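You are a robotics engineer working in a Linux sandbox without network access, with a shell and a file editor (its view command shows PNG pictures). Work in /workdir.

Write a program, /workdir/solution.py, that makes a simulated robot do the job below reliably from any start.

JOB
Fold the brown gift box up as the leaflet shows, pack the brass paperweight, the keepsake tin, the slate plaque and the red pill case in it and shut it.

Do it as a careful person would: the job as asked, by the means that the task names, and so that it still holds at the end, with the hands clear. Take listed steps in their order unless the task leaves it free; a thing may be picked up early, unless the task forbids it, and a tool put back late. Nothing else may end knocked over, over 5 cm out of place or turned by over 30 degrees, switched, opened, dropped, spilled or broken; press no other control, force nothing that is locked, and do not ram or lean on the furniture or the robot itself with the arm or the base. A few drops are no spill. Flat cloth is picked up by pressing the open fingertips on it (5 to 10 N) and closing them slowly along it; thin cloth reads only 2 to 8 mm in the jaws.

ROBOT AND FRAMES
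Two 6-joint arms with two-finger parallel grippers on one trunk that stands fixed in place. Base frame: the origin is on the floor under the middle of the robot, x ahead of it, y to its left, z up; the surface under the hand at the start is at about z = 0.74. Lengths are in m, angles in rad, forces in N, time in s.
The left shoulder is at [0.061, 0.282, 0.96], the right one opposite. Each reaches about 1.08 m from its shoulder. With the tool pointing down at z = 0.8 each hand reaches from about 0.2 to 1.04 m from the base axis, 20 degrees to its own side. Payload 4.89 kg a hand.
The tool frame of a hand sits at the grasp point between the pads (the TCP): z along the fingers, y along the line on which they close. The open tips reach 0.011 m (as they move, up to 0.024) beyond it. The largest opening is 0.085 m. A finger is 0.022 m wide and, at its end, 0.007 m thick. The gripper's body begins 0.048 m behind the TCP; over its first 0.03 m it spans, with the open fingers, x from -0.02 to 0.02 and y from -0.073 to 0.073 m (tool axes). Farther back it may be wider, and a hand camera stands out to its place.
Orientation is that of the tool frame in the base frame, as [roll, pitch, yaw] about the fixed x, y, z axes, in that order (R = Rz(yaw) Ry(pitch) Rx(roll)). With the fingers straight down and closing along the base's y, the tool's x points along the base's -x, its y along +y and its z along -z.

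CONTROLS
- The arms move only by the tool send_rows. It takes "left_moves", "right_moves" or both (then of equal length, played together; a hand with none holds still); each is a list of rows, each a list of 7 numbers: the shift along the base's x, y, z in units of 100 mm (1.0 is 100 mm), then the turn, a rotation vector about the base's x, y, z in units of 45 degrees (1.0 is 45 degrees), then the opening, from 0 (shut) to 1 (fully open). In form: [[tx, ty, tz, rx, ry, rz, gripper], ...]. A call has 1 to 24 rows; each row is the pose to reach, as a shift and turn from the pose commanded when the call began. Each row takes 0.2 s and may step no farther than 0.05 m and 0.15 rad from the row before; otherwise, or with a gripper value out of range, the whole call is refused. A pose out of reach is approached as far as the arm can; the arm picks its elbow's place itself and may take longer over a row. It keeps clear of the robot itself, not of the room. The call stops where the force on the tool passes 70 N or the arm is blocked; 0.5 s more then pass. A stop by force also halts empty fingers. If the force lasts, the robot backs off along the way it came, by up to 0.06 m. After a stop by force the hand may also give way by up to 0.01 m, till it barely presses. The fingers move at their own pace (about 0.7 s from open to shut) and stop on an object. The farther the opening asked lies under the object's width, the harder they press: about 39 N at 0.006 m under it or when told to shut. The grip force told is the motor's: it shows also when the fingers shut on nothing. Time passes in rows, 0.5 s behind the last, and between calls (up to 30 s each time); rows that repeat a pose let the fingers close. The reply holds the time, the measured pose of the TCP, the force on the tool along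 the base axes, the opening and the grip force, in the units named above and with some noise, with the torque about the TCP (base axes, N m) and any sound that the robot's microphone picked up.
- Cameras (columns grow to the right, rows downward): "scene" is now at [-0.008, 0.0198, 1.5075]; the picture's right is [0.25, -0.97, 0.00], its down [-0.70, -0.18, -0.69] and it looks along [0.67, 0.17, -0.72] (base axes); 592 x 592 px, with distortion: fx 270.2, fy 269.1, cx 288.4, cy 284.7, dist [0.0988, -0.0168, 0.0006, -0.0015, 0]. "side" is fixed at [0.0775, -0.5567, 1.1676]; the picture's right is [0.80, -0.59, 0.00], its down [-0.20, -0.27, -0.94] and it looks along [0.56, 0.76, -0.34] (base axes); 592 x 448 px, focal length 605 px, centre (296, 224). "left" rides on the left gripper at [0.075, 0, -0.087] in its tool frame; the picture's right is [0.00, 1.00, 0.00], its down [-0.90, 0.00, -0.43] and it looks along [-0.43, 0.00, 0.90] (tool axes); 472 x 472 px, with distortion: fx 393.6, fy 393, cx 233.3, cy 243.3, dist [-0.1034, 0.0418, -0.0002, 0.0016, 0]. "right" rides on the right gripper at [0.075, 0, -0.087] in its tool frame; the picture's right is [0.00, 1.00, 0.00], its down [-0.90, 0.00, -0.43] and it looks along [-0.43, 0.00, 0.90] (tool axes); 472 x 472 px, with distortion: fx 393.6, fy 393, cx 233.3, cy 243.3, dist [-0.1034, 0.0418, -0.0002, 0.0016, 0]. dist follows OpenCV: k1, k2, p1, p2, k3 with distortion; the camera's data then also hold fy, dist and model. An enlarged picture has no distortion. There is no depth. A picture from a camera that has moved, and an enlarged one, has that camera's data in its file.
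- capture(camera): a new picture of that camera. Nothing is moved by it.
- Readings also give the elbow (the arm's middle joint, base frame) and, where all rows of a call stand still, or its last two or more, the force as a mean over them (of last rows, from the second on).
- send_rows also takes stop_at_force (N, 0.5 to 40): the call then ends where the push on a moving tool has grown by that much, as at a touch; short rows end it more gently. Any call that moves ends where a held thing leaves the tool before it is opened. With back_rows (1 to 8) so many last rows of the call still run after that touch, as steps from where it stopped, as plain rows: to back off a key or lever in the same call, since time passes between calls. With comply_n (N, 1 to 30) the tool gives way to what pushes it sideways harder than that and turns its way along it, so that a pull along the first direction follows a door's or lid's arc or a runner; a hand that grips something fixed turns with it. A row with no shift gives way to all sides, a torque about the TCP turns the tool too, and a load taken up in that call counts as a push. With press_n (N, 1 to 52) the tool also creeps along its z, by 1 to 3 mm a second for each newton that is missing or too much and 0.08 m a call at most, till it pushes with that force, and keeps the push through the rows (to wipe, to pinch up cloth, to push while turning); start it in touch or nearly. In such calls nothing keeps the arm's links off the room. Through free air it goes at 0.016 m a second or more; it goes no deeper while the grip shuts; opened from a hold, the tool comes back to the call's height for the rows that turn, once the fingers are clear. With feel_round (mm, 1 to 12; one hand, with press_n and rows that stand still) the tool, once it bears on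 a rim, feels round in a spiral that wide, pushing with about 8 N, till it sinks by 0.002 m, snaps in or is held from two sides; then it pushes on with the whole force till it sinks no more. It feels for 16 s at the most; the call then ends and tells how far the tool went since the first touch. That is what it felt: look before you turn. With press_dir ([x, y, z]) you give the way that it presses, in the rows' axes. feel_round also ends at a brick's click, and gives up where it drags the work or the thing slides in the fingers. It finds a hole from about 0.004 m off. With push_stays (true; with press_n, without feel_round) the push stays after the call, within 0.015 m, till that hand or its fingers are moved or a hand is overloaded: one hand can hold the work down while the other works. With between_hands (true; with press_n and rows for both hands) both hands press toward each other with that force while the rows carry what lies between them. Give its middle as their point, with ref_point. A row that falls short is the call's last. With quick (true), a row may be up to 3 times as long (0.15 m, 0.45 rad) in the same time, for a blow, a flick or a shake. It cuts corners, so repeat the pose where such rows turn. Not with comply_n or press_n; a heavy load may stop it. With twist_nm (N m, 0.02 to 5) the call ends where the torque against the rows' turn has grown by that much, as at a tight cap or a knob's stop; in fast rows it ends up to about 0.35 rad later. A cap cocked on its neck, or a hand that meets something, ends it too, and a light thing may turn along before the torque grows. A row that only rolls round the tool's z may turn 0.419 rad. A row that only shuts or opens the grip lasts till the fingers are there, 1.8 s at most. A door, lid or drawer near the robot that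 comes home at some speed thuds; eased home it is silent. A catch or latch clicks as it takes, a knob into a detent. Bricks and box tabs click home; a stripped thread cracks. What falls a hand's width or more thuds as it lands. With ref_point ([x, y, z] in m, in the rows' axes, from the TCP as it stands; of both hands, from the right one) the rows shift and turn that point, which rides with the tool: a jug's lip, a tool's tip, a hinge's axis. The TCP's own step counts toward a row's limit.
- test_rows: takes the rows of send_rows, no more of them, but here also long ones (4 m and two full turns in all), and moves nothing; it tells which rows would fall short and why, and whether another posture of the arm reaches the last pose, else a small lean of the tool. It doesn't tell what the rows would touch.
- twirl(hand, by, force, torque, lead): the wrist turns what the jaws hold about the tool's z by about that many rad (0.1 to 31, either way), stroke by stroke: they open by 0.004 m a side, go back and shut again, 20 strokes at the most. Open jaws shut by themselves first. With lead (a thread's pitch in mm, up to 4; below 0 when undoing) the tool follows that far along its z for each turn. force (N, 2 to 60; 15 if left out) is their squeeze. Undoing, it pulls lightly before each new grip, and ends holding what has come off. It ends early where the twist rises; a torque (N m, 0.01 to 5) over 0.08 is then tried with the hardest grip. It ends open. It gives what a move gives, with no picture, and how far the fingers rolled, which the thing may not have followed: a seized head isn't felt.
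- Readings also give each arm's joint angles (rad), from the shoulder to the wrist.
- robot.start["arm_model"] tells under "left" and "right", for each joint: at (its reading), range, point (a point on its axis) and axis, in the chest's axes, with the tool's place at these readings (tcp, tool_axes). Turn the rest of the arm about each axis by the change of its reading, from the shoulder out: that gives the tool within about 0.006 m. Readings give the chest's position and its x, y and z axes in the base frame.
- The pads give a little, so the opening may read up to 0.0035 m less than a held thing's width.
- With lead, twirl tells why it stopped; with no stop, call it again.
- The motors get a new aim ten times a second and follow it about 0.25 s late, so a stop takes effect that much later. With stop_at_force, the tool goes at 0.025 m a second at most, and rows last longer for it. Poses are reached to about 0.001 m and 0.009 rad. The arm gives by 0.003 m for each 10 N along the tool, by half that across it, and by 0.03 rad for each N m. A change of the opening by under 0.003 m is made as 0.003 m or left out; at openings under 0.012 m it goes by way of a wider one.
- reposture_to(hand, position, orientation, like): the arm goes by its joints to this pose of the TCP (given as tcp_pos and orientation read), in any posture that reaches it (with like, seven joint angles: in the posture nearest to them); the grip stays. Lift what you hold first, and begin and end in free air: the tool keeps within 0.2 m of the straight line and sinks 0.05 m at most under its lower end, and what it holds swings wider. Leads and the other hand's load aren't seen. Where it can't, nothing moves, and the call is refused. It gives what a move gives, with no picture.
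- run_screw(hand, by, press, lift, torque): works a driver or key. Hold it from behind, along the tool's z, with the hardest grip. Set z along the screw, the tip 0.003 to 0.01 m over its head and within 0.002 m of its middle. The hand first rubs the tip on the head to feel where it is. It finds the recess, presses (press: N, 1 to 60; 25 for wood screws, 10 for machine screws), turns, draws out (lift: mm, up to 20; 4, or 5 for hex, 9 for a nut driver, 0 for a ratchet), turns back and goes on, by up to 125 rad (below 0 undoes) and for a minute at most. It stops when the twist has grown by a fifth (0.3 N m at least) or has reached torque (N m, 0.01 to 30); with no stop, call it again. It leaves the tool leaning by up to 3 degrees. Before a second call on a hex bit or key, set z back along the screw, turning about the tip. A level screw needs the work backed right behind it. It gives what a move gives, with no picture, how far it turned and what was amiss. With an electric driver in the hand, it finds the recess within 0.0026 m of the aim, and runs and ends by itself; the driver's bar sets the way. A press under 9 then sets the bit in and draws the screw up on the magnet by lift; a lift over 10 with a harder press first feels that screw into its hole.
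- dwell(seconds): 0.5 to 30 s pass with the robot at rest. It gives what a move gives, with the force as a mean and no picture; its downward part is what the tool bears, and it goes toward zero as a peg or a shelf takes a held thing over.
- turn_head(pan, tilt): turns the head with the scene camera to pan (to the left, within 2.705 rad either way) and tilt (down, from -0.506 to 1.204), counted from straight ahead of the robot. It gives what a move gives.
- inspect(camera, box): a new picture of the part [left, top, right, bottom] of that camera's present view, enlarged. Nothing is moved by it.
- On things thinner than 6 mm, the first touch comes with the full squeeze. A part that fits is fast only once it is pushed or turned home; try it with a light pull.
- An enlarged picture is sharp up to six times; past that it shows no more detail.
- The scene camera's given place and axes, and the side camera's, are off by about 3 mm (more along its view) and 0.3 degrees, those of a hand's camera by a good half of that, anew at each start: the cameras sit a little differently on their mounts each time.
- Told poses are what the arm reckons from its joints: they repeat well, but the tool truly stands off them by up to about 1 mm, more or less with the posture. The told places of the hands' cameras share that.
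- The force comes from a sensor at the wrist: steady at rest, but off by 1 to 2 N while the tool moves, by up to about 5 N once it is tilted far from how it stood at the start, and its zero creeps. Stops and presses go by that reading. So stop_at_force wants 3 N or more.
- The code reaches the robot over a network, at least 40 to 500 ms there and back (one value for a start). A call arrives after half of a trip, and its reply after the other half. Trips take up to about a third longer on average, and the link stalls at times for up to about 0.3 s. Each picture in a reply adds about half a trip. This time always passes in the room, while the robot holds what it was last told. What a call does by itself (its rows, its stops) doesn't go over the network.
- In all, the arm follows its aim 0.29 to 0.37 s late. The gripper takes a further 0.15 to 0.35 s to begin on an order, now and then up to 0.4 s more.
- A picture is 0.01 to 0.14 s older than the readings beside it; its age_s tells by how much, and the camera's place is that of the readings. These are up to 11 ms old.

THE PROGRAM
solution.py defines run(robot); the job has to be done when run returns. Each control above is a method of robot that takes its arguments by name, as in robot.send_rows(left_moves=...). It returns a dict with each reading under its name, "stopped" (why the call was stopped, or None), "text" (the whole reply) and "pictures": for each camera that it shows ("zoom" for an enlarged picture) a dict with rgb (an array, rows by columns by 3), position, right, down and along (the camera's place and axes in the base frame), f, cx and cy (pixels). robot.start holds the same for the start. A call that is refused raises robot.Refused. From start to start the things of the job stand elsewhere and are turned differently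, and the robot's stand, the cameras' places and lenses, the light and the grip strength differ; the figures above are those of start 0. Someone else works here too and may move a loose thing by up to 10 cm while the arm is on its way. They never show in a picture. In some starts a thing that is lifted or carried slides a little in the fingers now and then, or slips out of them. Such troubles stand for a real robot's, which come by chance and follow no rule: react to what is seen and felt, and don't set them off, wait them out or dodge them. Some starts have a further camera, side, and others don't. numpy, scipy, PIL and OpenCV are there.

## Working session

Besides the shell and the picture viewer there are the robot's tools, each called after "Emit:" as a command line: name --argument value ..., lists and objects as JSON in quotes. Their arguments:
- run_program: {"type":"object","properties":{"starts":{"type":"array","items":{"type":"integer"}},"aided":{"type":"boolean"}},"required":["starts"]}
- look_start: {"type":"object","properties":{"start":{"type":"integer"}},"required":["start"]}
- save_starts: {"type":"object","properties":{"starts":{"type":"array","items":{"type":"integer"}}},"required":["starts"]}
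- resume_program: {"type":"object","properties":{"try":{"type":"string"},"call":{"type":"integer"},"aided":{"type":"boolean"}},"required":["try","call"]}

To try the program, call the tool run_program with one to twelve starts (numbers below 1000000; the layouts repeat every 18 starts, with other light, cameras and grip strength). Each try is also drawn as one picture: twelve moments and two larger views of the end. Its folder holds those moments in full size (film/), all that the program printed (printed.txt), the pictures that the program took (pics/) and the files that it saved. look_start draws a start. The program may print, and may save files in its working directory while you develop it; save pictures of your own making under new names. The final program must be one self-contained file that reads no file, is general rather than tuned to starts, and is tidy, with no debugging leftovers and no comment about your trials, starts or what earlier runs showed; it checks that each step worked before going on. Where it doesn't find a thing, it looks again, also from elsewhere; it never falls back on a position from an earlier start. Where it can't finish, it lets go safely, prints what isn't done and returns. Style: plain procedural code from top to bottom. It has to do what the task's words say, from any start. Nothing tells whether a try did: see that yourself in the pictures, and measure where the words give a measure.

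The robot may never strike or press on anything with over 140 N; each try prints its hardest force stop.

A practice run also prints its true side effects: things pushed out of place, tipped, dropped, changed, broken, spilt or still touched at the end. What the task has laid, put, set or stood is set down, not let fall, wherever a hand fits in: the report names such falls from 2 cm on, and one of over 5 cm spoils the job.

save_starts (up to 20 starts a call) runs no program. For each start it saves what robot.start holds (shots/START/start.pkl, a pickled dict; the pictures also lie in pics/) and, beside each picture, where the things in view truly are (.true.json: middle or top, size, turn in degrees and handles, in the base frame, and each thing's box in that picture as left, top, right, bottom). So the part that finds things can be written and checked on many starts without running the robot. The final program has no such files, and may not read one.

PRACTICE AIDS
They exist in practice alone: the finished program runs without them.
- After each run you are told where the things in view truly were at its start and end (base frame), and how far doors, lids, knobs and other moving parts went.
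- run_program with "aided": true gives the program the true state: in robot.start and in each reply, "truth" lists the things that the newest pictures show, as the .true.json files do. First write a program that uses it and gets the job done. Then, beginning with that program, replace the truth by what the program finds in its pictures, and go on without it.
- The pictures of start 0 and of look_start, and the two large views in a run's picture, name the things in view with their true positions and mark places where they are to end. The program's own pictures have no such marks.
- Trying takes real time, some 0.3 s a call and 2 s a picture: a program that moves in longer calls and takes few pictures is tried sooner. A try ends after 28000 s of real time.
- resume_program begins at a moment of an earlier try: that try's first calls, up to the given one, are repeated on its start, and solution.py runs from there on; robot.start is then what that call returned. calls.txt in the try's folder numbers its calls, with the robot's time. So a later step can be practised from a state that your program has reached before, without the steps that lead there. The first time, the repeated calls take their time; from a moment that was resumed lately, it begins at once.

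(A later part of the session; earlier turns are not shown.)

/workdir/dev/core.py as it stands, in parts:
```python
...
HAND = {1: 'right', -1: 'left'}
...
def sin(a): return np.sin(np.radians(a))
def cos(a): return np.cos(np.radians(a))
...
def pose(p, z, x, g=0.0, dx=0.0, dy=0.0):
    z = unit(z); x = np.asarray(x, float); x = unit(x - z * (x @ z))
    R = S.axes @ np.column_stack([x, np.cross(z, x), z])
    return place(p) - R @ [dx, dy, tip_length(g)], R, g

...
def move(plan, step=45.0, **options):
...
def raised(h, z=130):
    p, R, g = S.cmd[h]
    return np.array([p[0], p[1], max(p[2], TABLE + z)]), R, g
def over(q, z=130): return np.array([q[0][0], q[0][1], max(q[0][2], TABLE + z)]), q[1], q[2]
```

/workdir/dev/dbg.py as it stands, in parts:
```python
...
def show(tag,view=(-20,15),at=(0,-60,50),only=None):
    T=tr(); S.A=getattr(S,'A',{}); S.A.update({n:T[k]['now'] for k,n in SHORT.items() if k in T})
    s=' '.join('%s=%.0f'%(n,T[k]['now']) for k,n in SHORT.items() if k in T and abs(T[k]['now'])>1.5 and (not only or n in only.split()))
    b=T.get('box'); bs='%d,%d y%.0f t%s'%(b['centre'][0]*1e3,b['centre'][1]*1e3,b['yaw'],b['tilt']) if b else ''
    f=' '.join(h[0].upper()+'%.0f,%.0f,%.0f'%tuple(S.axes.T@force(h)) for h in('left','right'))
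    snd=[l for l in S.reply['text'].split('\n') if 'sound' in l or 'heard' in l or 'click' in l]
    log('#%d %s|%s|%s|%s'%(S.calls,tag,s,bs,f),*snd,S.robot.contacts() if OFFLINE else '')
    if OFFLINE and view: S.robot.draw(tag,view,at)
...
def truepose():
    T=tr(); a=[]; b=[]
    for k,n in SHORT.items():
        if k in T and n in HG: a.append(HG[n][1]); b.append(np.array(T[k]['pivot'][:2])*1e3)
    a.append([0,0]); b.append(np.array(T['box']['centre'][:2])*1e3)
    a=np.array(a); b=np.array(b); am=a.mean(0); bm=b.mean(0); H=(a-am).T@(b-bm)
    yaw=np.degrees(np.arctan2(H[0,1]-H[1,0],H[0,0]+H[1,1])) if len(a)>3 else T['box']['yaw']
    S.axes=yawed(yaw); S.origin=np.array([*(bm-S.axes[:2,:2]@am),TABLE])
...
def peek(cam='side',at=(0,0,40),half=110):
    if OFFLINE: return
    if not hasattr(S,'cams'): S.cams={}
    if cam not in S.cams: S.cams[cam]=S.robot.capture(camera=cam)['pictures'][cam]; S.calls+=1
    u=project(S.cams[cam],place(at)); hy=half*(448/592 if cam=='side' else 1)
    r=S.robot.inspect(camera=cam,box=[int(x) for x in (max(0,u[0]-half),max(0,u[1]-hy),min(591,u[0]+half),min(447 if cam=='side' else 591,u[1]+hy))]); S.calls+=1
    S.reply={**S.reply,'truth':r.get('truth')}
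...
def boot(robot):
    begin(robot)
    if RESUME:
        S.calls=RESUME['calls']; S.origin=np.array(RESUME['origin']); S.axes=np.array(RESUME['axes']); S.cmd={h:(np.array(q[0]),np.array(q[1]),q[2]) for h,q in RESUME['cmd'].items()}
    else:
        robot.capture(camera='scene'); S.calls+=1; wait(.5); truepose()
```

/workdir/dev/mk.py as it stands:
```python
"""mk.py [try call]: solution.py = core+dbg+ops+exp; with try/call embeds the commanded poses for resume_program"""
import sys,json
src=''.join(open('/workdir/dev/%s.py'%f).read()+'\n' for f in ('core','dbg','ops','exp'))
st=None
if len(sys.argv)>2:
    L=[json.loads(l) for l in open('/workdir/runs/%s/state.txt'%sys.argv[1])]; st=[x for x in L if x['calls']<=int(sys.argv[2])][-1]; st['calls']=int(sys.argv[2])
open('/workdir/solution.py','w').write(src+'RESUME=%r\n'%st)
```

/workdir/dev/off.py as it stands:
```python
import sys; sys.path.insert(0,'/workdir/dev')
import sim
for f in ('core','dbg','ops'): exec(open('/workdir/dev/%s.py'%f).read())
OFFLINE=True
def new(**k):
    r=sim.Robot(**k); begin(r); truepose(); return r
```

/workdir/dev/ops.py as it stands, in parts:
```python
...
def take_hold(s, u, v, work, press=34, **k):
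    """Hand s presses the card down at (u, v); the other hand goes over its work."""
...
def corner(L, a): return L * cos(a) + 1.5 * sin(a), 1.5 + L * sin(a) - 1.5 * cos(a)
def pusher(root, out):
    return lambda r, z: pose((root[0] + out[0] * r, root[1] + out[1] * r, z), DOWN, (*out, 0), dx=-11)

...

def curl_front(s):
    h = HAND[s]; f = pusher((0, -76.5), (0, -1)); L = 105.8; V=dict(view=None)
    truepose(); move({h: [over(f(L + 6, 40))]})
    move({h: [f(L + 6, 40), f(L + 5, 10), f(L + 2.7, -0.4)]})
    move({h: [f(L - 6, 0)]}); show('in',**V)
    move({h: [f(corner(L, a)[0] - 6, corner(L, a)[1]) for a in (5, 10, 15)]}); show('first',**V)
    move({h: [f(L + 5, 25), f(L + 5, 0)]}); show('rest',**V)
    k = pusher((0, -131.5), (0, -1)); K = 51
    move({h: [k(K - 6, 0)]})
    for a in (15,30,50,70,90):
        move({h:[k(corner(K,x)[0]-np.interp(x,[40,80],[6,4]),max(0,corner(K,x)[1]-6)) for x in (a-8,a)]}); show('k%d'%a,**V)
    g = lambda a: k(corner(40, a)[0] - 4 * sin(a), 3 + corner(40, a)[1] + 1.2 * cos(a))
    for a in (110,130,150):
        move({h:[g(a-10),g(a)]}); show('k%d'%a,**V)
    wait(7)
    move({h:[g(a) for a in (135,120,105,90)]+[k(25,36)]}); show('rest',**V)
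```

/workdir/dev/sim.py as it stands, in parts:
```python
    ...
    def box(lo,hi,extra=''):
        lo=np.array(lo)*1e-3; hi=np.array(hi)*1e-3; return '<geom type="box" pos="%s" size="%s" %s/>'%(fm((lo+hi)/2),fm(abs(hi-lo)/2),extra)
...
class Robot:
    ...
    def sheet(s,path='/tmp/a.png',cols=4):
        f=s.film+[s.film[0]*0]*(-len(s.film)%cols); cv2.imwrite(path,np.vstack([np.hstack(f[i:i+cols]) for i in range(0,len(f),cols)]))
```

View /tmp/a.png

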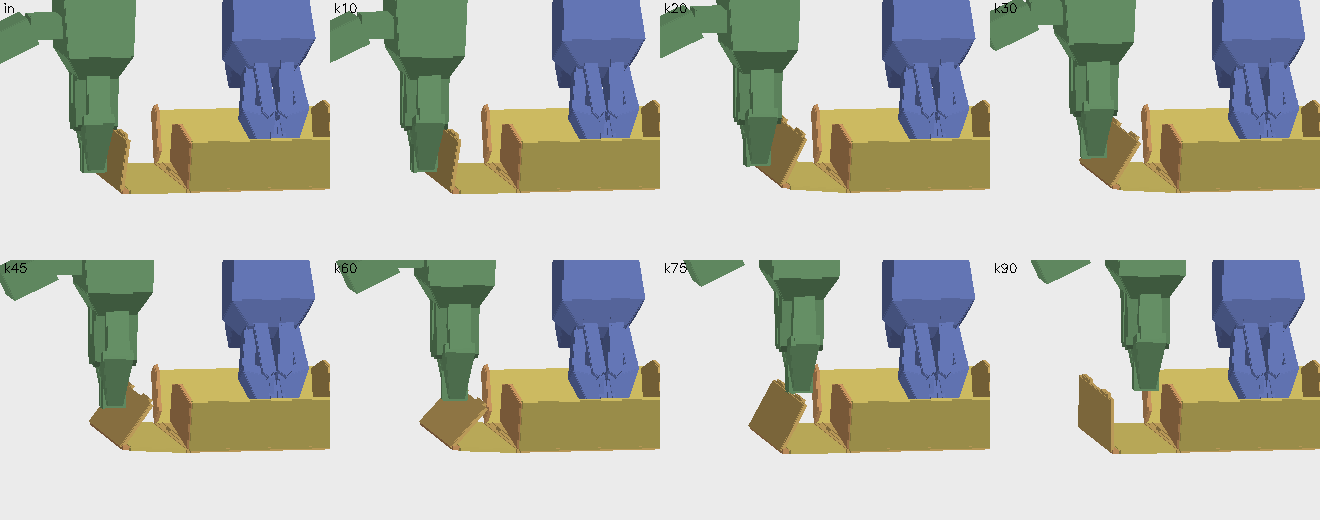

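```bash
cd /workdir; cat >> dev/ops.py <<'E'

def jaw(s, outer, lean, g):
    """Hand s closing along v, its outer fingertip at (v, z), leaning away from the box."""
    return pose((0, outer[0] + g / 2 * cos(lean), outer[1] + g / 2 * sin(lean)), (0, sin(lean), -cos(lean)), (s, 0, 0), g)

def lift_front(s, top=60):
    truepose(); h = HAND[s]; V=dict(view=(-10,8),at=(0,-80,45),only='F T I RS rf')
    def grip(a, g, lean=0, out=0):
        d = np.array([0, -sin(lean), cos(lean)])
        return pose(np.array([0, -76.5 - 55 * cos(a), 1.5 + 55 * sin(a)]) + (26 + out) * d, -d, (s, 0, 0), g)
    move({h: [raised(h, 110), over(grip(0, 45), 110), grip(0, 45)]})
    move({h: [grip(0, 0)] * 2}); show('grip', **V)
    move({h: [grip(a, 0, -a / 3) for a in np.linspace(0, top, 7)[1:]]}); show('lifted', **V)
    move({h: [grip(top * .55, 0, -top / 3), grip(top * .55, 40, -top / 3), grip(top * .55, 40, -top / 3), grip(top * .55, 40, -top / 3, 50)]}); show('free', **V)

def roll_front(s):
    truepose(); h = HAND[s]; V=dict(view=(-10,8),at=(0,-80,45),only='F T I RS rf')
    move({h: [over(jaw(s, (-160, 20), 35, 85), 130), jaw(s, (-160, 60), 35, 85), jaw(s, (-150, 14), 35, 85)]}); show('behind', **V)
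    for w in ((-122,16),(-106,30),(-90,38),(-78,40)):
        move({h: [jaw(s, w, 35, 85)]}); show('up', **V)
    move({h: [jaw(s, (-78,40), 40, g) for g in (75,62,52,52)]}); show('near', **V)
    for a in (0,20,40,60,75,90):
        n = np.array([-71 + 34 * cos(a) + 2 * sin(a), 55 - 34 * sin(a) + 2 * cos(a)])
        o = np.array([-78, np.interp(a, [0, 30, 90], [40, 36, 21])]); d = n - o
        move({h: [jaw(s, o, np.degrees(np.arctan2(d[1], d[0])), np.hypot(*d))]}); show('roll %d'%a, **V)
    move({h: [jaw(s, (-73, 18), 0, 0)]*3}); show('pinch', **V)
    move({h: [jaw(s, (-88, 18), 0, 30)]*2+[jaw(s, (-88, 90), 0, 30)]}); show('done', **V)
E
cat > /tmp/t.py <<'E'
exec(open('/workdir/dev/off.py').read())
r=new(pre=dict(RS=119,LS=119,lf=140,lb=140,rb=140,rf=140,**{sys.argv[1]:140}))
take_hold(-1,-40,30,pusher((0,-76.5),(0,-1))(80,60))
lift_front(1); roll_front(1)
r.film=r.film[1:2]+r.film[3:]; r.sheet()
E
python3 /tmp/t.py T;python3 /tmp/t.py I
```

```text
#6 grip|T=87 I=2 RS=71 rf=84|529,100 y-90 t0|L-0,2,28 R-0,6,0 box-f.l0:28 I-f.r0:22
#7 lifted|F=55 T=57 I=-3 RS=71 rf=84|529,99 y-90 t1|L0,2,30 R0,-2,-8 box-f.l0:30 I-f.r0:26
#8 free|F=28 T=80 RS=71 rf=84|529,99 y-90 t0|L0,1,28 R0,0,0 box-f.l0:28
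#9 behind|F=28 T=83 RS=71 rf=84|529,99 y-90 t0|L0,1,28 R0,0,0 box-f.l0:28
#10 up|F=28 T=83 RS=71 rf=84|529,99 y-90 t0|L0,1,28 R0,0,0 box-f.l0:28
#11 up|F=46 T=84 RS=71 rf=84|529,99 y-90 t0|L0,1,28 R0,-4,-1 box-f.l0:28 F-f.r0:4
#12 up|F=67 T=83 RS=72 rf=89|529,99 y-90 t0|L0,1,28 R0,-7,1 box-f.l0:28 F-f.r0:7
#13 up|F=84 T=77 RS=73 rf=110|529,99 y-90 t0|L-0,1,28 R0,-8,4 box-f.l0:28 I-rf:1 I-lf:1 F-f.r0:7
#14 near|F=85 T=75 RS=75 rf=107|529,99 y-90 t0|L-0,1,28 R0,-6,2 box-f.l0:28 I-rf:1 I-lf:1 F-f.r0:6
#15 roll 0|F=90 T=83 I=2 RS=82 rf=119|529,99 y-90 t0|L-0,1,28 R0,-3,4 box-f.l0:28 I-rf:4 I-lf:4 I-f.r0:4
#16 roll 20|F=90 T=94 I=3 RS=91 rf=122|529,99 y-90 t0|L-0,1,28 R0,-2,13 box-f.l0:28 I-rf:9 B-rb:3 I-lf:9 B-lb:3 I-f.r0:13
#17 roll 40|F=89 T=92 I=8 RS=91 rf=120|529,99 y-90 t0|L-0,1,28 R-0,2,41 box-rf:2 box-lf:2 box-f.l0:28 I-rf:33 B-rb:13 I-lf:33 B-lb:13 F-f.r0:9 I-f.r0:45
#18 roll 60|F=89 T=89 I=13 RS=91 rf=119|529,99 y-90 t0|L-0,1,28 R-0,10,62 box-rf:4 box-lf:4 box-f.l0:28 I-rf:56 B-rb:22 I-lf:57 B-lb:22 F-f.r0:28 I-f.r0:79
  !! 19 limit 
#19 roll 75|F=85 T=100 RS=91 rf=115|537,99 y-90 t0|L-0,0,0 R-0,-3,16 I-rf:7 B-rb:2 I-lf:7 B-lb:2 T-f.r0:5 I-f.r0:20
  !! 20 limit 
#20 roll 90|F=72 T=101 RS=87 rf=99|548,99 y-90 t0|L0,0,0 R0,-2,5 I-rf:1 I-lf:1 I-f.r0:5
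  !! 21 limit 
#21 pinch|F=64 T=105 RS=88 rf=88|548,99 y-90 t0|L0,0,0 R0,-1,4 I-rf:1 I-lf:1 I-f.r0:5
  !! 22 limit 
#22 done|F=65 T=104 RS=87 rf=94|553,99 y-90 t0|L0,0,0 R0,-2,4 I-rf:1 I-lf:1 I-f.r0:5
#6 grip|I=90 RS=71 rf=84|529,100 y-90 t0|L-0,2,28 R0,-8,0 box-f.l0:28 I-f.r0:25
#7 lifted|F=56 I=59 RS=71 rf=84|530,99 y-90 t0|L-0,2,28 R0,-8,1 box-f.l0:28 I-f.r0:32
#8 free|F=28 I=82 RS=71 rf=84|530,99 y-90 t0|L-0,2,28 R0,0,0 box-f.l0:28
#9 behind|F=28 I=84 RS=71 rf=84|530,99 y-90 t0|L0,2,28 R0,0,0 box-f.l0:28
#10 up|F=28 I=84 RS=71 rf=84|530,99 y-90 t0|L0,2,28 R0,0,0 box-f.l0:28
#11 up|F=47 I=84 RS=71 rf=84|530,99 y-90 t0|L0,2,28 R-0,-4,-1 box-f.l0:28 T-f.r0:3
#12 up|F=67 I=84 RS=71 rf=84|530,99 y-90 t0|L0,2,28 R-0,-7,1 box-f.l0:28 F-f.r0:6
#13 up|F=85 I=84 RS=71 rf=89|530,99 y-90 t0|L0,2,28 R0,-6,3 box-f.l0:28 F-f.r0:6
#14 near|F=86 I=83 RS=72 rf=90|530,99 y-90 t0|L-0,2,28 R0,-5,2 box-f.l0:28 F-f.r0:5
#15 roll 0|F=92 T=2 I=88 RS=73 rf=98|530,99 y-90 t0|L-0,2,28 R-0,-1,8 box-f.l0:28 F-rf:2 I-rf:25 F-lf:2 I-lf:25 I-f.r0:7
#16 roll 20|F=92 T=4 I=92 RS=75 rf=99|530,99 y-90 t0|L-0,1,28 R0,0,27 box-f.l0:28 F-rf:12 I-rf:60 F-lf:12 I-lf:60 I-f.r0:27
#17 roll 40|F=90 T=7 I=119 RS=80 rf=90|530,99 y-90 t0|L-0,1,28 R0,0,8 box-f.l0:28 F-rf:1 T-rf:9 I-rf:15 F-lf:1 T-lf:9 I-lf:15 I-f.r0:7
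#18 roll 60|F=90 T=13 I=124 RS=81 rf=90|530,99 y-90 t0|L-0,1,28 R0,3,21 box-f.l0:28 T-rf:48 I-rf:64 T-lf:48 I-lf:64 F-f.r0:14 T-f.r0:5 I-f.r0:22
#19 roll 75|F=90 T=20 I=127 RS=82 rf=90|530,99 y-90 t0|L-0,1,28 R0,4,27 box-f.l0:28 F-rf:1 T-rf:73 I-rf:85 F-lf:1 T-lf:73 I-lf:85 F-f.r0:25 T-f.r0:7 I-f.r0:30
#20 roll 90|F=90 T=41 I=128 RS=83 rf=90|530,99 y-90 t0|L-0,1,28 R0,6,14 box-f.l0:28 F-rf:4 T-rf:98 I-rf:87 F-lf:4 T-lf:98 I-lf:87 F-f.r0:19 I-f.r0:25
#21 pinch|F=90 T=55 I=125 RS=85 rf=90|530,99 y-90 t0|L0,1,28 R0,-2,17 box-f.l0:28 T-rf:27 I-rf:26 F-lf:2 T-lf:26 I-lf:23 F-f.r0:40 I-f.r0:41
#22 done|F=60 T=29 I=82 RS=80 rf=84|530,99 y-90 t0|L0,1,28 R0,0,0 box-f.l0:28
```

View /tmp/a.png

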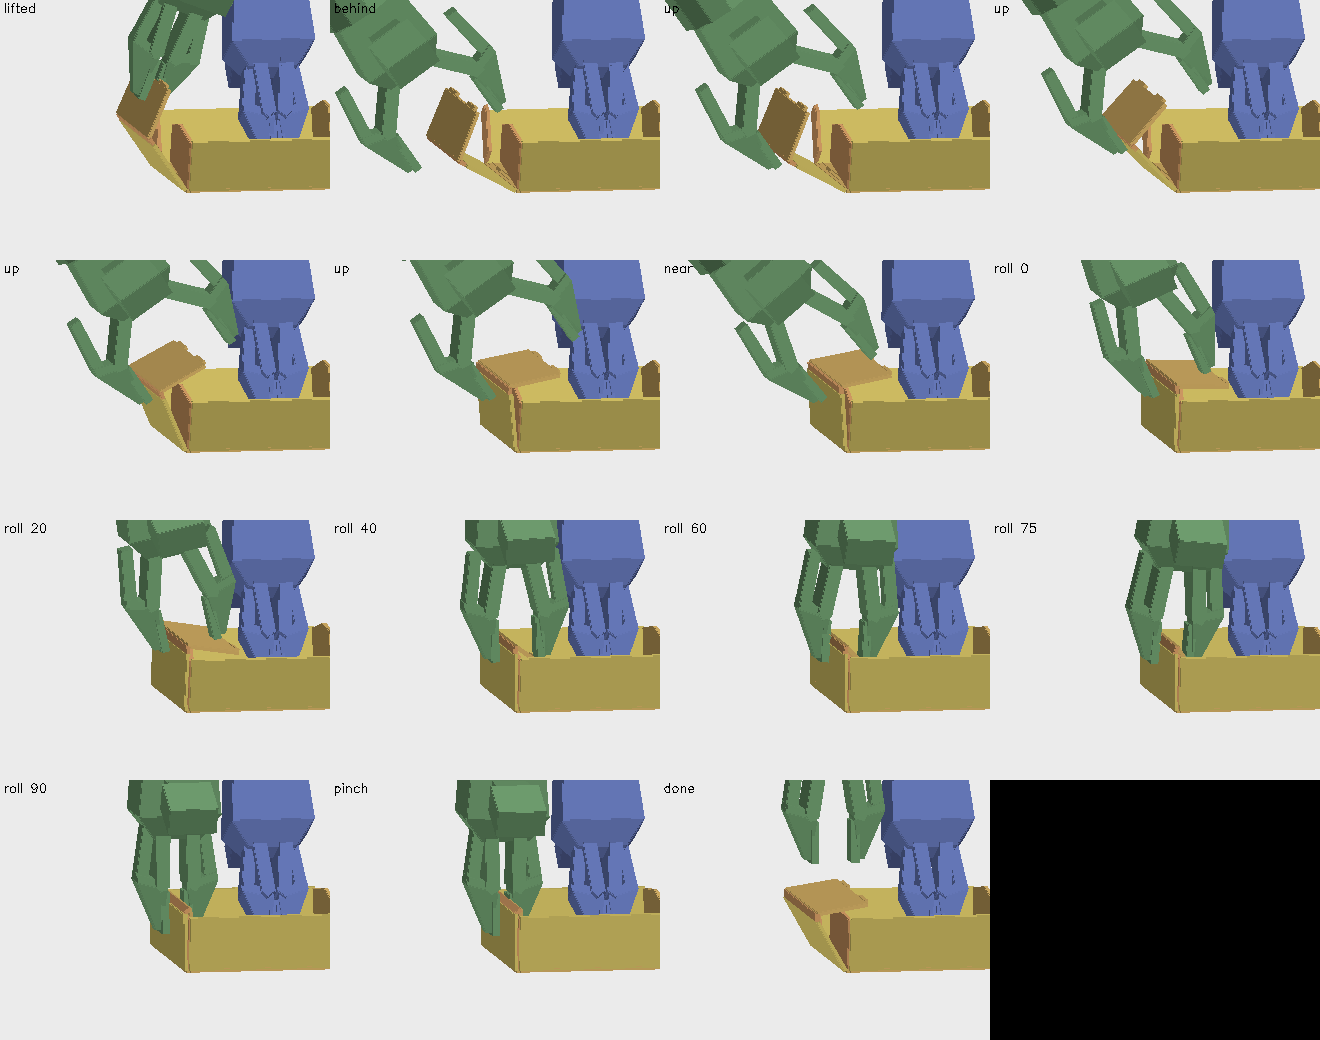

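```bash
cd /workdir; python3 - <<'E'
s=open('/workdir/dev/ops.py').read()
s=s[:s.index('def curl_front')]+'''def raise_front(s):
    h = HAND[s]; f = pusher((0, -76.5), (0, -1)); L = 105.8; V=dict(view=None,only='F T I RS LS rf lf')
    truepose(); move({h: [over(f(L + 6, 40))]})
    move({h: [f(L + 6, 40), f(L + 5, 10), f(L + 2.7, -0.4)]})
    move({h: [f(L - 6, 0)]})
    move({h: [f(corner(L, a)[0] - 6, corner(L, a)[1]) for a in (5, 10, 15)]}); show('first',**V)
    move({h: [f(L + 5, 25), f(L + 5, -.2)]}); show('rest',**V)
    move({h: [f(L - 5, 0)]})
    for a in (10,20,30,45,60,75,90):
        move({h:[f(corner(L,x)[0]-np.interp(x,[10,30,60,90],[5,6,4,0]),max(0,corner(L,x)[1]-np.interp(x,[0,25,60],[1,2,14]))) for x in (a-5,a)]}); show('k%d'%a,**V)
    move({h: [f(30,85),f(70,72),f(95,72),f(95,130)]}); show('rest',**V)

def press_ears(s, work, back=0, deep=9):
    h, o = HAND[s], HAND[-s]
    q = lambda z: pose((0, 77, z), (0, -sin(back), -cos(back)), (0, -1, 0), 85, dx=11 if back else 0)
    move({h: [raised(h)], o: [raised(o)]})
    move({h: [over(q(70))], o: [over(work)]})
    move({h: [q(70)]}); move({h: [q(49.5 - deep)]}, step=5); show('ears held',view=(90,10),at=(0,70,40))

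def jaw(s, inner, lean, g):
    """Hand s closing along v, the edge of its inner fingertip at (v, z), leaning away from the box."""
    return pose((0, inner[0] - g / 2 * cos(lean), inner[1] - g / 2 * sin(lean)), (0, sin(lean), -cos(lean)), (s, 0, 0), g)

def roll_front(s):
    truepose(); h = HAND[s]; V=dict(view=(-10,8),at=(0,-70,60),only='F T I RS LS rf lf')
    move({h: [over(jaw(s, (-185, 65), 25, 48), 130), jaw(s, (-185, 65), 25, 48)]})
    move({h: [jaw(s, w, 25, 48) for w in ((-160,68),(-125,82),(-90,90))]}); show('up', **V)
    for w in ((-68,88),(-50,76),(-40,62)):
        move({h: [jaw(s, w, 22, 48)]}); show('over', **V)
    for a in (0,20,40,60,75,90):
        n = np.array([-71 + 34 * cos(a) + 2 * sin(a), 53 - 34 * sin(a) + 2 * cos(a)])
        o = np.array([-78, np.interp(a, [0, 30, 90], [40, 34, 19])]); d = n - o
        move({h: [jaw(s, n, np.degrees(np.arctan2(d[1], d[0])), np.hypot(*d))]}); show('roll %d'%a, **V)
    move({h: [jaw(s, (-73, 18), 0, 0)]*3}); show('pinch', **V)
    move({h: [jaw(s, (-58, 18), 0, 30)]*2+[jaw(s, (-58, 90), 0, 30)]}); show('done', **V)
'''
open('/workdir/dev/ops.py','w').write(s)
E
cat > /tmp/t.py <<'E'
exec(open('/workdir/dev/off.py').read())
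r=new(pre=dict(RS=119,LS=119,lf=140,lb=140,rb=140,rf=140))
take_hold(-1,-40,30,pusher((0,-76.5),(0,-1))(110,60))
raise_front(1); press_ears(-1,jaw(1,(-185,65),25,48)); roll_front(1)
r.film=r.film[:12]; r.sheet()
E
python3 /tmp/t.py
```

```text
#8 first|F=9 T=7 I=6 RS=71 LS=71 rf=84 lf=84|530,99 y-90 t0|L-0,4,28 R1,-11,1 box-f.l0:28 I-f.r0:11
#9 rest|RS=71 LS=71 rf=84 lf=84|530,99 y-90 t0|L-0,4,28 R0,0,1 f.r0-world:1 box-f.l0:28
#11 k10|F=5 T=4 I=4 RS=71 LS=71 rf=84 lf=84|530,99 y-90 t0|L-0,4,28 R0,-10,0 box-f.l0:28 I-f.r0:10
#12 k20|F=11 T=9 I=8 RS=71 LS=71 rf=84 lf=84|530,99 y-90 t0|L-0,4,28 R0,-10,1 box-f.l0:28 I-f.r0:9
#13 k30|F=17 T=12 I=11 RS=71 LS=71 rf=84 lf=84|530,99 y-90 t0|L-0,3,28 R0,-11,2 box-f.l0:28 I-f.r0:10
#14 k45|F=26 T=17 I=13 RS=71 LS=71 rf=84 lf=84|531,100 y-90 t0|L-0,3,28 R0,-12,7 box-f.l0:28 I-f.r0:14
#15 k60|F=12 T=9 RS=71 LS=71 rf=84 lf=84|531,100 y-90 t0|L-0,3,28 R0,0,0 box-f.l0:28
#16 k75|F=12 T=9 RS=71 LS=71 rf=84 lf=84|531,100 y-90 t0|L-0,3,28 R0,0,0 box-f.l0:28
#17 k90|F=12 T=9 RS=71 LS=71 rf=84 lf=84|531,100 y-90 t0|L-0,3,28 R0,0,0 box-f.l0:28
#18 rest|F=12 T=9 RS=71 LS=71 rf=84 lf=84|530,99 y-90 t0|L-0,2,28 R0,0,0 box-f.l0:28
#22 ears held|F=12 T=9 RS=73 LS=73 rf=84 lf=84 rb=81 lb=82|530,99 y-90 t0|L-0,5,46 R0,0,0 f.l0-rb:25 f.l0-lb:25
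#24 up|F=12 T=9 RS=76 LS=76 rf=84 lf=84|530,99 y-90 t0|L-0,5,42 R0,0,0 f.l0-rb:24 f.l0-lb:23
#25 over|F=12 T=9 RS=76 LS=76 rf=84 lf=84|530,99 y-90 t0|L-0,5,41 R0,0,0 f.l0-rb:23 f.l0-lb:23
#26 over|F=12 T=9 RS=77 LS=77 rf=84 lf=84|530,99 y-90 t0|L-0,5,40 R0,0,0 f.l0-rb:23 f.l0-lb:22
#27 over|F=12 T=9 RS=78 LS=78 rf=84 lf=84|530,99 y-90 t0|L-0,5,39 R0,0,0 f.l0-rb:23 f.l0-lb:22
#28 roll 0|F=12 T=9 RS=79 LS=78 rf=84 lf=84|530,99 y-90 t0|L-0,5,39 R0,0,0 f.l0-rb:22 f.l0-lb:22
#29 roll 20|F=12 T=9 RS=79 LS=79 rf=84 lf=84|530,99 y-90 t0|L-0,5,37 R0,0,0 f.l0-rb:22 f.l0-lb:21
#30 roll 40|F=12 T=9 RS=80 LS=80 rf=84 lf=84|530,99 y-90 t0|L-0,5,36 R0,0,0 f.l0-rb:21 f.l0-lb:21
#31 roll 60|F=12 T=9 RS=81 LS=81 rf=84 lf=84|530,99 y-90 t0|L-0,5,36 R0,0,0 f.l0-rb:21 f.l0-lb:20
#32 roll 75|F=12 T=9 RS=82 LS=81 rf=84 lf=84|530,99 y-90 t0|L-0,5,35 R0,0,0 f.l0-rb:21 f.l0-lb:20
#33 roll 90|F=12 T=9 RS=82 LS=82 rf=84 lf=84|529,99 y-90 t0|L-0,5,34 R0,0,0 f.l0-rb:20 f.l0-lb:20
#34 pinch|F=12 T=9 RS=83 LS=83 rf=84 lf=84|529,99 y-90 t0|L-0,5,33 R0,0,0 f.l0-rb:20 f.l0-lb:19
#35 done|F=12 T=9 RS=84 LS=84 rf=84 lf=84|529,99 y-90 t0|L-0,5,32 R0,0,0 f.l0-rb:19 f.l0-lb:18
```

View /tmp/a.png

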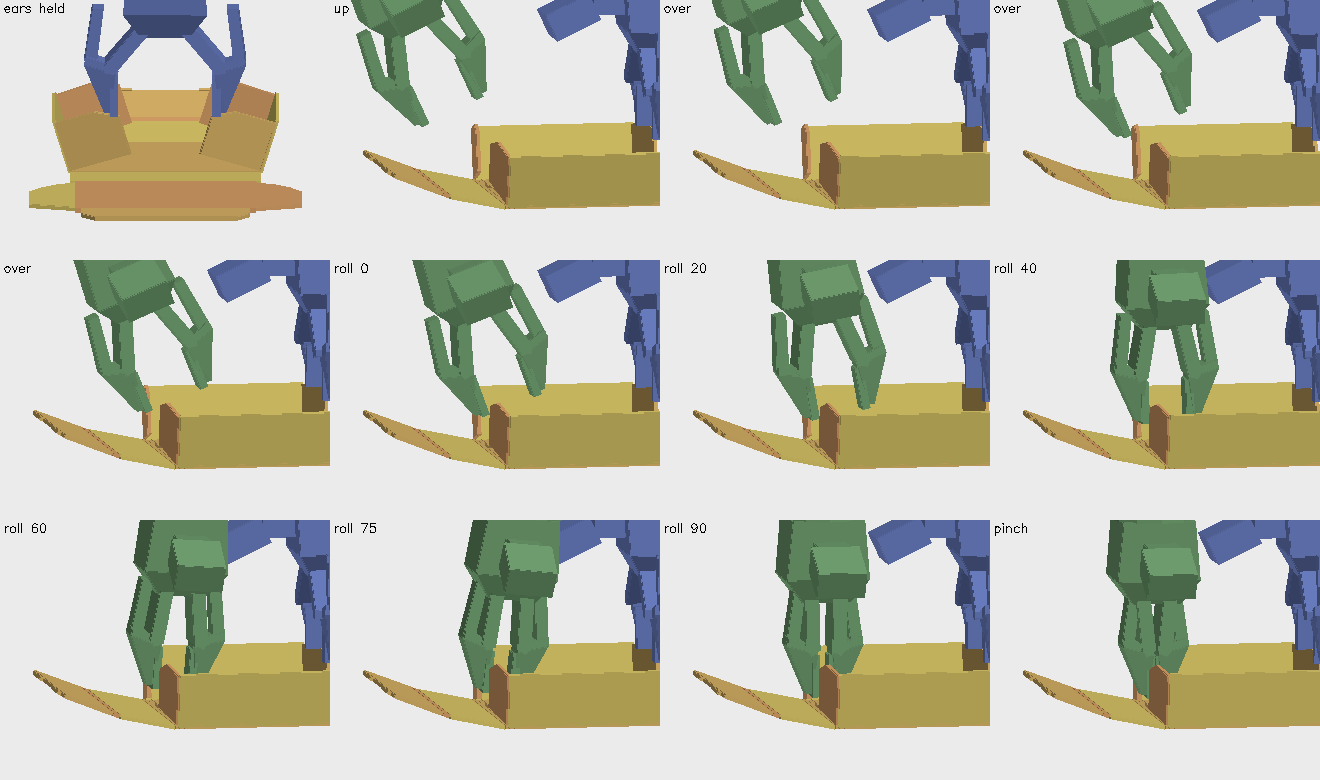

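```bash
cd /workdir; python3 - <<'E'
s=open('/workdir/dev/ops.py').read()
a=s.index("    for a in (10,20,30,45,60,75,90):"); b=s.index("def press_ears")
s=s[:a]+'''    move({h: [f(corner(L, a)[0] - np.interp(a, [10, 35], [5, 6]), corner(L, a)[1] - 2) for a in np.linspace(5, 38, 6)]}); show('second',**V)
    move({h: [f(L + 6, 60), f(L + 6, 8)]}); show('rest',**V)
    for a in (20,35,50,65,80,90):
        move({h: [f(corner(L, x)[0] - np.interp(x, [20, 60, 90], [3, 3, 0]), corner(L, x)[1] - 16) for x in (a - 5, a)]}); show('k%d'%a,**V)
    move({h: [f(30,85),f(70,72),f(95,72),f(95,130)]}); show('rest',**V)

'''+s[b:]
s=s.replace("""q = lambda z: pose((0, 77, z), (0, -sin(back), -cos(back)), (0, -1, 0), 85, dx=11 if back else 0)""","""q = lambda z, g=85: pose((0, 77, z), (0, -sin(back), -cos(back)), (0, -1, 0), g, dx=11 if back else 0)""")
s=s.replace("move({h: [q(70)]}); move({h: [q(49.5 - deep)]}, step=5);","move({h: [q(70), q(58)]}); move({h: [q(56,78),q(53,70),q(49,64),q(45,62),q(45-deep/2,62),q(45-deep,62)]});")
open('/workdir/dev/ops.py','w').write(s)
E
python3 /tmp/t.py
```

```text
#8 first|F=9 T=7 I=6 RS=71 LS=71 rf=84 lf=84|530,99 y-90 t0|L-0,4,28 R1,-11,1 box-f.l0:28 I-f.r0:11
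#9 rest|RS=71 LS=71 rf=84 lf=84|530,99 y-90 t0|L-0,4,28 R0,0,1 f.r0-world:1 box-f.l0:28
#11 second|RS=71 LS=71 rf=84 lf=84|530,99 y-90 t0|L-0,3,28 R0,0,0 box-f.l0:28
#12 rest|RS=71 LS=71 rf=84 lf=84|530,99 y-90 t0|L-0,3,28 R0,0,0 box-f.l0:28
#13 k20|RS=71 LS=71 rf=84 lf=84|530,99 y-90 t0|L-0,3,28 R0,0,0 box-f.l0:28
#14 k35|RS=71 LS=71 rf=84 lf=84|530,99 y-90 t0|L-0,3,28 R0,0,0 box-f.l0:28
#15 k50|RS=71 LS=71 rf=84 lf=84|530,99 y-90 t0|L-0,2,28 R0,0,0 box-f.l0:28
#16 k65|RS=71 LS=71 rf=84 lf=84|530,99 y-90 t0|L-0,2,28 R0,0,0 box-f.l0:28
#17 k80|RS=71 LS=71 rf=84 lf=84|530,99 y-90 t0|L-0,2,28 R0,0,0 box-f.l0:28
#18 k90|RS=71 LS=71 rf=84 lf=84|530,99 y-90 t0|L-0,2,28 R0,0,0 box-f.l0:28
#19 rest|RS=71 LS=71 rf=84 lf=84|530,99 y-90 t0|L-0,2,28 R0,0,0 box-f.l0:28
#23 ears held|RS=83 LS=83 rf=84 lf=84 rb=82 lb=82|530,99 y-90 t0|L-0,5,37 R0,0,0 f.l0-rb:24 f.l0-lb:23
#25 up|RS=86 LS=86 rf=84 lf=84|530,99 y-90 t0|L-0,5,32 R0,0,0 f.l0-rb:21 f.l0-lb:20
#26 over|RS=87 LS=87 rf=84 lf=84|530,99 y-90 t0|L-0,4,30 R0,0,0 f.l0-rb:20 f.l0-lb:20
#27 over|RS=88 LS=87 rf=84 lf=84|530,99 y-90 t0|L-0,4,29 R0,0,0 f.l0-rb:19 f.l0-lb:19
#28 over|RS=88 LS=88 rf=84 lf=84|530,99 y-90 t0|L-0,4,28 R0,0,0 f.l0-rb:19 f.l0-lb:18
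#29 roll 0|RS=89 LS=89 rf=84 lf=84|530,99 y-90 t0|L-0,4,27 R0,0,0 f.l0-rb:18 f.l0-lb:18
#30 roll 20|RS=90 LS=90 rf=84 lf=84|530,99 y-90 t0|L-0,4,25 R0,0,0 f.l0-rb:17 f.l0-lb:17
#31 roll 40|RS=91 LS=91 rf=84 lf=84|529,99 y-90 t0|L-0,4,24 R0,0,0 B-rb:1 f.l0-rb:16 f.l0-lb:15
#32 roll 60|RS=91 LS=91 rf=84 lf=84|529,99 y-90 t0|L-0,3,24 R0,0,0 F-rf:1 B-rb:2 f.l0-rb:16 F-lf:1 B-lb:1 f.l0-lb:14
#33 roll 75|RS=91 LS=91 rf=84 lf=84|529,99 y-90 t0|L-0,3,24 R0,0,0 F-rf:1 B-rb:3 f.l0-rb:15 F-lf:1 B-lb:2 f.l0-lb:13
#34 roll 90|RS=91 LS=91 rf=84 lf=84|529,99 y-90 t0|L-0,2,24 R0,0,0 F-rf:1 B-rb:3 f.l0-rb:14 F-lf:1 B-lb:2 f.l0-lb:13
#35 pinch|RS=91 LS=91 rf=84 lf=84|529,99 y-90 t0|L-0,2,24 R0,0,0 F-rf:1 B-rb:4 f.l0-rb:14 F-lf:2 B-lb:3 f.l0-lb:13
#36 done|RS=91 LS=91 rf=84 lf=84|529,99 y-90 t0|L-0,1,24 R0,0,0 F-rf:1 B-rb:4 f.l0-rb:14 F-lf:2 B-lb:3 f.l0-lb:13
```

```bash
cd /workdir; python3 - <<'E'
s=open('/workdir/dev/ops.py').read()
a=s.index("    move({h: [f(L - 6, 0)]})\n    move({h: [f(corner(L, a)[0] - 6"); b=s.index("    move({h: [f(30,85)")
s=s[:a]+'''    k = pusher((0, -131.5), (0, -1)); K = 50.8
    move({h: [k(K - 7, 0)]})
    move({h: [k(corner(K, a)[0] - 7, corner(K, a)[1]) for a in np.linspace(0, 42, 6)[1:]]}); show('first',**V)
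    move({h: [f(L + 5, 35), f(L + 5, 1)]}); show('rest',**V)
    for a in (10,20,35,50,65,80,90):
        move({h: [f(corner(L, x)[0] - np.interp(x, [5,25, 60, 90], [4.5,5.5, 4, 0]), corner(L, x)[1] - 9) for x in (a - 5, a)]}); show('k%d'%a,**V)
'''+s[b:]
s=s.replace("[q(56,78),q(53,70),q(49,64),q(45,62),q(45-deep/2,62),q(45-deep,62)]","[q(56,78),q(53,69),q(49,61),q(45,56),q(43-deep/2,55),q(43-deep,55)]")
open('/workdir/dev/ops.py','w').write(s)
E
python3 /tmp/t.py
```

```text
#8 first|F=7 T=14 I=13 RS=71 LS=71 rf=84 lf=84|532,100 y-90 t0|L-1,7,28 R2,-20,5 box-f.l0:28 I-f.r0:19
#9 rest|RS=71 LS=71 rf=84 lf=84|532,100 y-90 t0|L-1,7,28 R0,0,0 box-f.l0:28
#10 k10|F=3 T=2 I=2 RS=71 LS=71 rf=84 lf=84|532,100 y-90 t0|L-1,7,28 R0,-8,-0 box-f.l0:28 I-f.r0:8
#11 k20|F=8 T=7 I=6 RS=71 LS=71 rf=84 lf=84|532,100 y-90 t0|L-1,6,28 R0,-11,1 box-f.l0:28 I-f.r0:11
#12 k35|F=18 T=13 I=12 RS=71 LS=71 rf=84 lf=84|532,100 y-90 t0|L-1,6,28 R0,-12,3 box-f.l0:28 I-f.r0:11
#13 k50|F=33 T=14 I=13 RS=71 LS=71 rf=84 lf=84|532,100 y-89 t0|L-1,6,28 R-0,-12,8 box-f.l0:28 I-f.r0:13
#14 k65|F=46 T=18 I=13 RS=71 LS=71 rf=84 lf=84|532,100 y-89 t0|L-1,6,28 R-1,-8,10 box-f.l0:28 I-f.r0:12
#15 k80|F=24 T=6 RS=71 LS=71 rf=84 lf=84|532,100 y-89 t0|L-1,5,28 R0,0,0 box-f.l0:28
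#16 k90|F=25 T=6 RS=71 LS=71 rf=84 lf=84|532,100 y-89 t0|L-1,5,28 R0,0,0 box-f.l0:28
#17 rest|F=25 T=6 RS=71 LS=71 rf=84 lf=84|532,100 y-89 t0|L-1,4,28 R0,0,0 box-f.l0:28
#21 ears held|F=25 T=6 RS=86 LS=85 rf=84 lf=84 rb=82 lb=82|532,99 y-89 t0|L-0,5,34 R0,0,0 f.l0-rb:23 f.l0-lb:22
#23 up|F=25 T=6 RS=89 LS=89 rf=85 lf=84|532,99 y-89 t0|L-0,4,28 R0,0,0 F-rf:1 f.l0-rb:20 f.l0-lb:18
#24 over|F=24 T=6 RS=90 LS=89 rf=86 lf=85|532,99 y-89 t0|L-0,4,27 R0,0,0 F-rf:2 f.l0-rb:19 F-lf:1 f.l0-lb:17
#25 over|F=24 T=6 RS=90 LS=90 rf=87 lf=86|531,99 y-89 t0|L-0,3,26 R0,0,0 F-rf:2 f.l0-rb:18 F-lf:2 f.l0-lb:17
#26 over|F=24 T=6 RS=91 LS=90 rf=89 lf=87|531,99 y-89 t0|L-1,3,25 R0,0,0 F-rf:2 f.l0-rb:17 F-lf:2 f.l0-lb:16
#27 roll 0|F=25 T=6 RS=91 LS=91 rf=89 lf=88|531,99 y-89 t0|L-1,3,25 R0,0,0 box-rf:2 B-rb:3 f.l0-rb:18 F-lf:1 f.l0-lb:14
#28 roll 20|F=25 T=6 RS=91 LS=91 rf=89 lf=89|531,99 y-89 t0|L-1,2,25 R0,0,0 box-rf:3 box-lf:1 B-rb:4 f.l0-rb:17 B-lb:1 f.l0-lb:12
#29 roll 40|F=25 T=6 RS=91 LS=91 rf=89 lf=89|531,99 y-89 t0|L-1,2,25 R0,0,0 box-rf:3 box-lf:2 B-rb:4 f.l0-rb:16 B-lb:2 f.l0-lb:12
#30 roll 60|F=25 T=6 RS=91 LS=91 rf=89 lf=89|531,99 y-89 t0|L-1,2,25 R0,0,0 box-rf:3 box-lf:2 B-rb:4 f.l0-rb:16 B-lb:2 f.l0-lb:12
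#31 roll 75|F=25 T=6 RS=91 LS=91 rf=89 lf=89|531,99 y-89 t0|L-1,1,25 R0,0,0 box-rf:3 box-lf:2 B-rb:4 f.l0-rb:16 B-lb:2 f.l0-lb:12
#32 roll 90|F=25 T=6 RS=91 LS=91 rf=89 lf=89|531,99 y-89 t0|L-1,1,25 R0,0,0 box-rf:3 box-lf:2 B-rb:4 f.l0-rb:16 B-lb:2 f.l0-lb:12
#33 pinch|F=25 T=6 RS=91 LS=91 rf=89 lf=89|531,99 y-89 t0|L-1,1,25 R0,0,0 box-rf:3 box-lf:2 B-rb:4 f.l0-rb:15 B-lb:3 f.l0-lb:12
#34 done|F=25 T=6 RS=91 LS=91 rf=89 lf=89|531,99 y-89 t0|L-1,1,25 R0,0,0 box-rf:3 box-lf:2 B-rb:3 f.l0-rb:15 B-lb:3 f.l0-lb:13
```

```bash
cd /workdir; python3 - <<'E'
s=open('/workdir/dev/ops.py').read()
a=s.index("    move({h: [k(corner(K, a)[0] - 7"); b=s.index("def press_ears")
s=s[:a]+'''    move({h: [k(corner(K, a)[0] - 7, corner(K, a)[1]) for a in np.linspace(0, 54, 7)[1:]]}); show('first',**V)
    move({h: [f(L + 5, 45), f(L + 5, 1)]}); show('rest',**V)
    for a in (10,20,35,50,65,80,90):
        move({h: [f(corner(L, x)[0] - np.interp(x, [5,25, 50, 90], [4.5,4.5, 3, 0]), corner(L, x)[1] - 9) for x in (a - 5, a)]}); show('k%d'%a,**V)
    move({h: [f(30,88),f(70,72),f(100,72),f(100,130)]}); show('rest',**V)

'''+s[b:]
open('/workdir/dev/ops.py','w').write(s)
E
python3 /tmp/t.py | sed 's/ RS=71 LS=71 rf=84 lf=84//; s/f.l0-.b:[0-9]*//g; s/B-.b:[0-9]*//g; s/|53.,.* t0//'
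```

```text
#8 first|F=2 T=30 I=20|L-1,7,28 R2,-12,6 box-f.l0:28 I-f.r0:12
#9 rest|T=12 I=6|L-1,7,28 R0,0,0 box-f.l0:28
#10 k10|T=14 I=7|L-1,6,28 R0,-1,-0 box-f.l0:28 I-f.r0:1
#11 k20|F=5 T=17 I=10|L-1,6,28 R0,-2,-1 box-f.l0:28 I-f.r0:2
#12 k35|F=12 T=24 I=14|L-1,6,28 R0,-3,-2 box-f.l0:28 I-f.r0:3
#13 k50|F=26 T=26 I=16|L-1,5,28 R-0,-4,-0 box-f.l0:28 I-f.r0:4
#14 k65|F=41 T=26 I=16|L-1,5,28 R-0,-4,2 box-f.l0:28 I-f.r0:4
#15 k80|F=58 T=25 I=16|L-1,5,28 R-0,-3,3 box-f.l0:28 I-f.r0:4
#16 k90|F=70 T=24 I=14|L-1,4,28 R-0,-3,3 box-f.l0:28 I-f.r0:3
#17 rest|F=40 T=12 I=6|L-0,4,28 R0,0,0 box-f.l0:28
#21 ears held|F=40 T=12 I=6 RS=86 LS=85 rf=84 lf=84 rb=82 lb=82|L-0,5,34 R0,0,0  
#23 up|F=74 T=20 I=11 RS=89 LS=89 rf=89 lf=89|532,99 y-90 t1|L-0,4,28 R-0,-2,1   I-f.r1:2
#24 over|F=88 T=19 I=11 RS=90 LS=89 rf=90 lf=90|L-0,4,26 R-0,-2,1   I-f.r1:2
#25 over|F=90 T=35 I=19 RS=91 LS=90 rf=90 lf=90|L-0,3,26 R0,-6,4 F-rf:4  F-lf:4  I-f.r0:7
#26 over|F=90 T=59 I=20 RS=91 LS=90 rf=90 lf=90|L-0,3,25 R-0,-5,6 box-rf:2 F-rf:3   F-lf:3  I-f.r0:6
#27 roll 0|F=90 T=70 I=20 RS=91 LS=91 rf=90 lf=90|L-0,3,25 R-0,-3,6 box-rf:3 F-rf:2   F-lf:2 f.l1-lb:1  I-f.r0:6
#28 roll 20|F=90 T=87 I=20 RS=91 LS=91 rf=90 lf=90|L-1,2,25 R-0,-1,6 box-rf:4 box-lf:2 F-rf:1   F-lf:2   I-f.r0:5
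#29 roll 40|F=90 T=105 I=19 RS=91 LS=91 rf=90 lf=90|L-1,2,25 R-0,-0,6 box-rf:4 box-lf:2     F-f.r0:1 I-f.r0:5
#30 roll 60|F=90 T=116 I=27 RS=91 LS=91 rf=90 lf=90|L-1,2,25 R-0,-2,11 box-rf:4 box-lf:3 F-rf:5 T-rf:9   F-lf:5 T-lf:9   F-f.r0:6 I-f.r0:7
#31 roll 75|F=90 T=117 I=40 RS=91 LS=91 rf=90 lf=90|L-1,1,25 R-0,-2,20 box-rf:4 box-lf:3 I-box:8 F-rf:7 T-rf:12   F-lf:7 T-lf:12   F-f.r0:17 I-f.r0:18
#32 roll 90|F=89 T=114 I=44 RS=91 LS=91 rf=90 lf=90|L-1,1,25 R-0,10,25 box-rf:4 box-lf:3 I-box:26 T-rf:12   T-lf:12   F-f.r0:32 I-f.r0:47
#33 pinch|F=89 T=113 I=47 RS=91 LS=91 rf=90 lf=90|L-1,1,25 R-0,8,28 box-rf:4 box-lf:3 I-box:30 T-rf:7 I-rf:2   T-lf:7 I-lf:2   F-f.r0:34 I-f.r0:46
#34 done|F=56 T=76 I=29 RS=91 LS=91 rf=90 lf=90|L-1,0,25 R0,0,0 box-rf:3 box-lf:2    
```

```bash
cd /workdir; python3 - <<'E'
s=open('/workdir/dev/ops.py').read()
a=s.index("    for a in (0,20,40,60,75,90):")
s=s[:a]+'''    for n, low in (((-37,55),40),((-38,43),36),((-44,33),31),((-52,26),26),((-60,25),25),((-66,27),27)):
        n = np.array(n); d = n - [-78, low]
        move({h: [jaw(s, n, np.degrees(np.arctan2(d[1], d[0])), np.hypot(*d))]}); show('roll %d'%n[0], **V)
    move({h: [jaw(s, (-73, 28), 0, 0)]*3}); show('pinch', **V)
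    move({h: [jaw(s, (-58, 28), 0, 30)]*2+[jaw(s, (-58, 90), 0, 30)]}); show('done', **V)
'''
open('/workdir/dev/ops.py','w').write(s)
E
python3 /tmp/t.py | sed 's/ RS=71 LS=71 rf=84 lf=84//; s/f.l0-.b:[0-9]*//g; s/B-.b:[0-9]*//g; s/|53.,.* t0//' | tail -5
cat > dev/exp.py <<'E'
def run(robot):
    boot(robot)
    raise_front(1); peek(at=(0,-60,30))
    press_ears(-1,jaw(1,(-185,65),25,48)); peek(at=(0,0,30))
    roll_front(1); peek(at=(0,-60,30))
E
python3 dev/mk.py 018_start2 52; sed -n 50,54p runs/018_start2/calls.txt
```

```text
#30 roll -52|F=90 T=116 I=25 RS=91 LS=91 rf=90 lf=90|L-1,2,25 R0,1,8 box-rf:4 box-lf:3 F-rf:3 T-rf:8   F-lf:3 T-lf:8   F-f.r0:2 I-f.r0:7
#31 roll -60|F=90 T=116 I=39 RS=91 LS=91 rf=90 lf=90|L-1,1,25 R0,2,9 box-rf:4 box-lf:3 F-rf:2 T-rf:11   F-lf:2 T-lf:11   F-f.r0:5 I-f.r0:9
#32 roll -66|F=90 T=115 I=44 RS=91 LS=91 rf=90 lf=90|L-1,1,25 R0,6,3 box-rf:4 box-lf:3 I-box:14 T-rf:10   T-lf:10   F-f.r0:23 I-f.r0:31
#33 pinch|F=89 T=113 I=48 RS=91 LS=91 rf=90 lf=90|L-1,1,25 R0,6,2 box-rf:4 box-lf:3 I-box:24 T-rf:5 I-rf:2   T-lf:5 I-lf:2   F-f.r0:35 I-f.r0:42
#34 done|F=56 T=75 I=29 RS=91 LS=91 rf=90 lf=90|L-1,0,25 R0,0,0 box-rf:3 box-lf:3    
50 148.4 s send_rows
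51 148.6 s inspect
52 150.1 s send_rows
53 151.8 s send_rows
54 152.9 s send_rows
```

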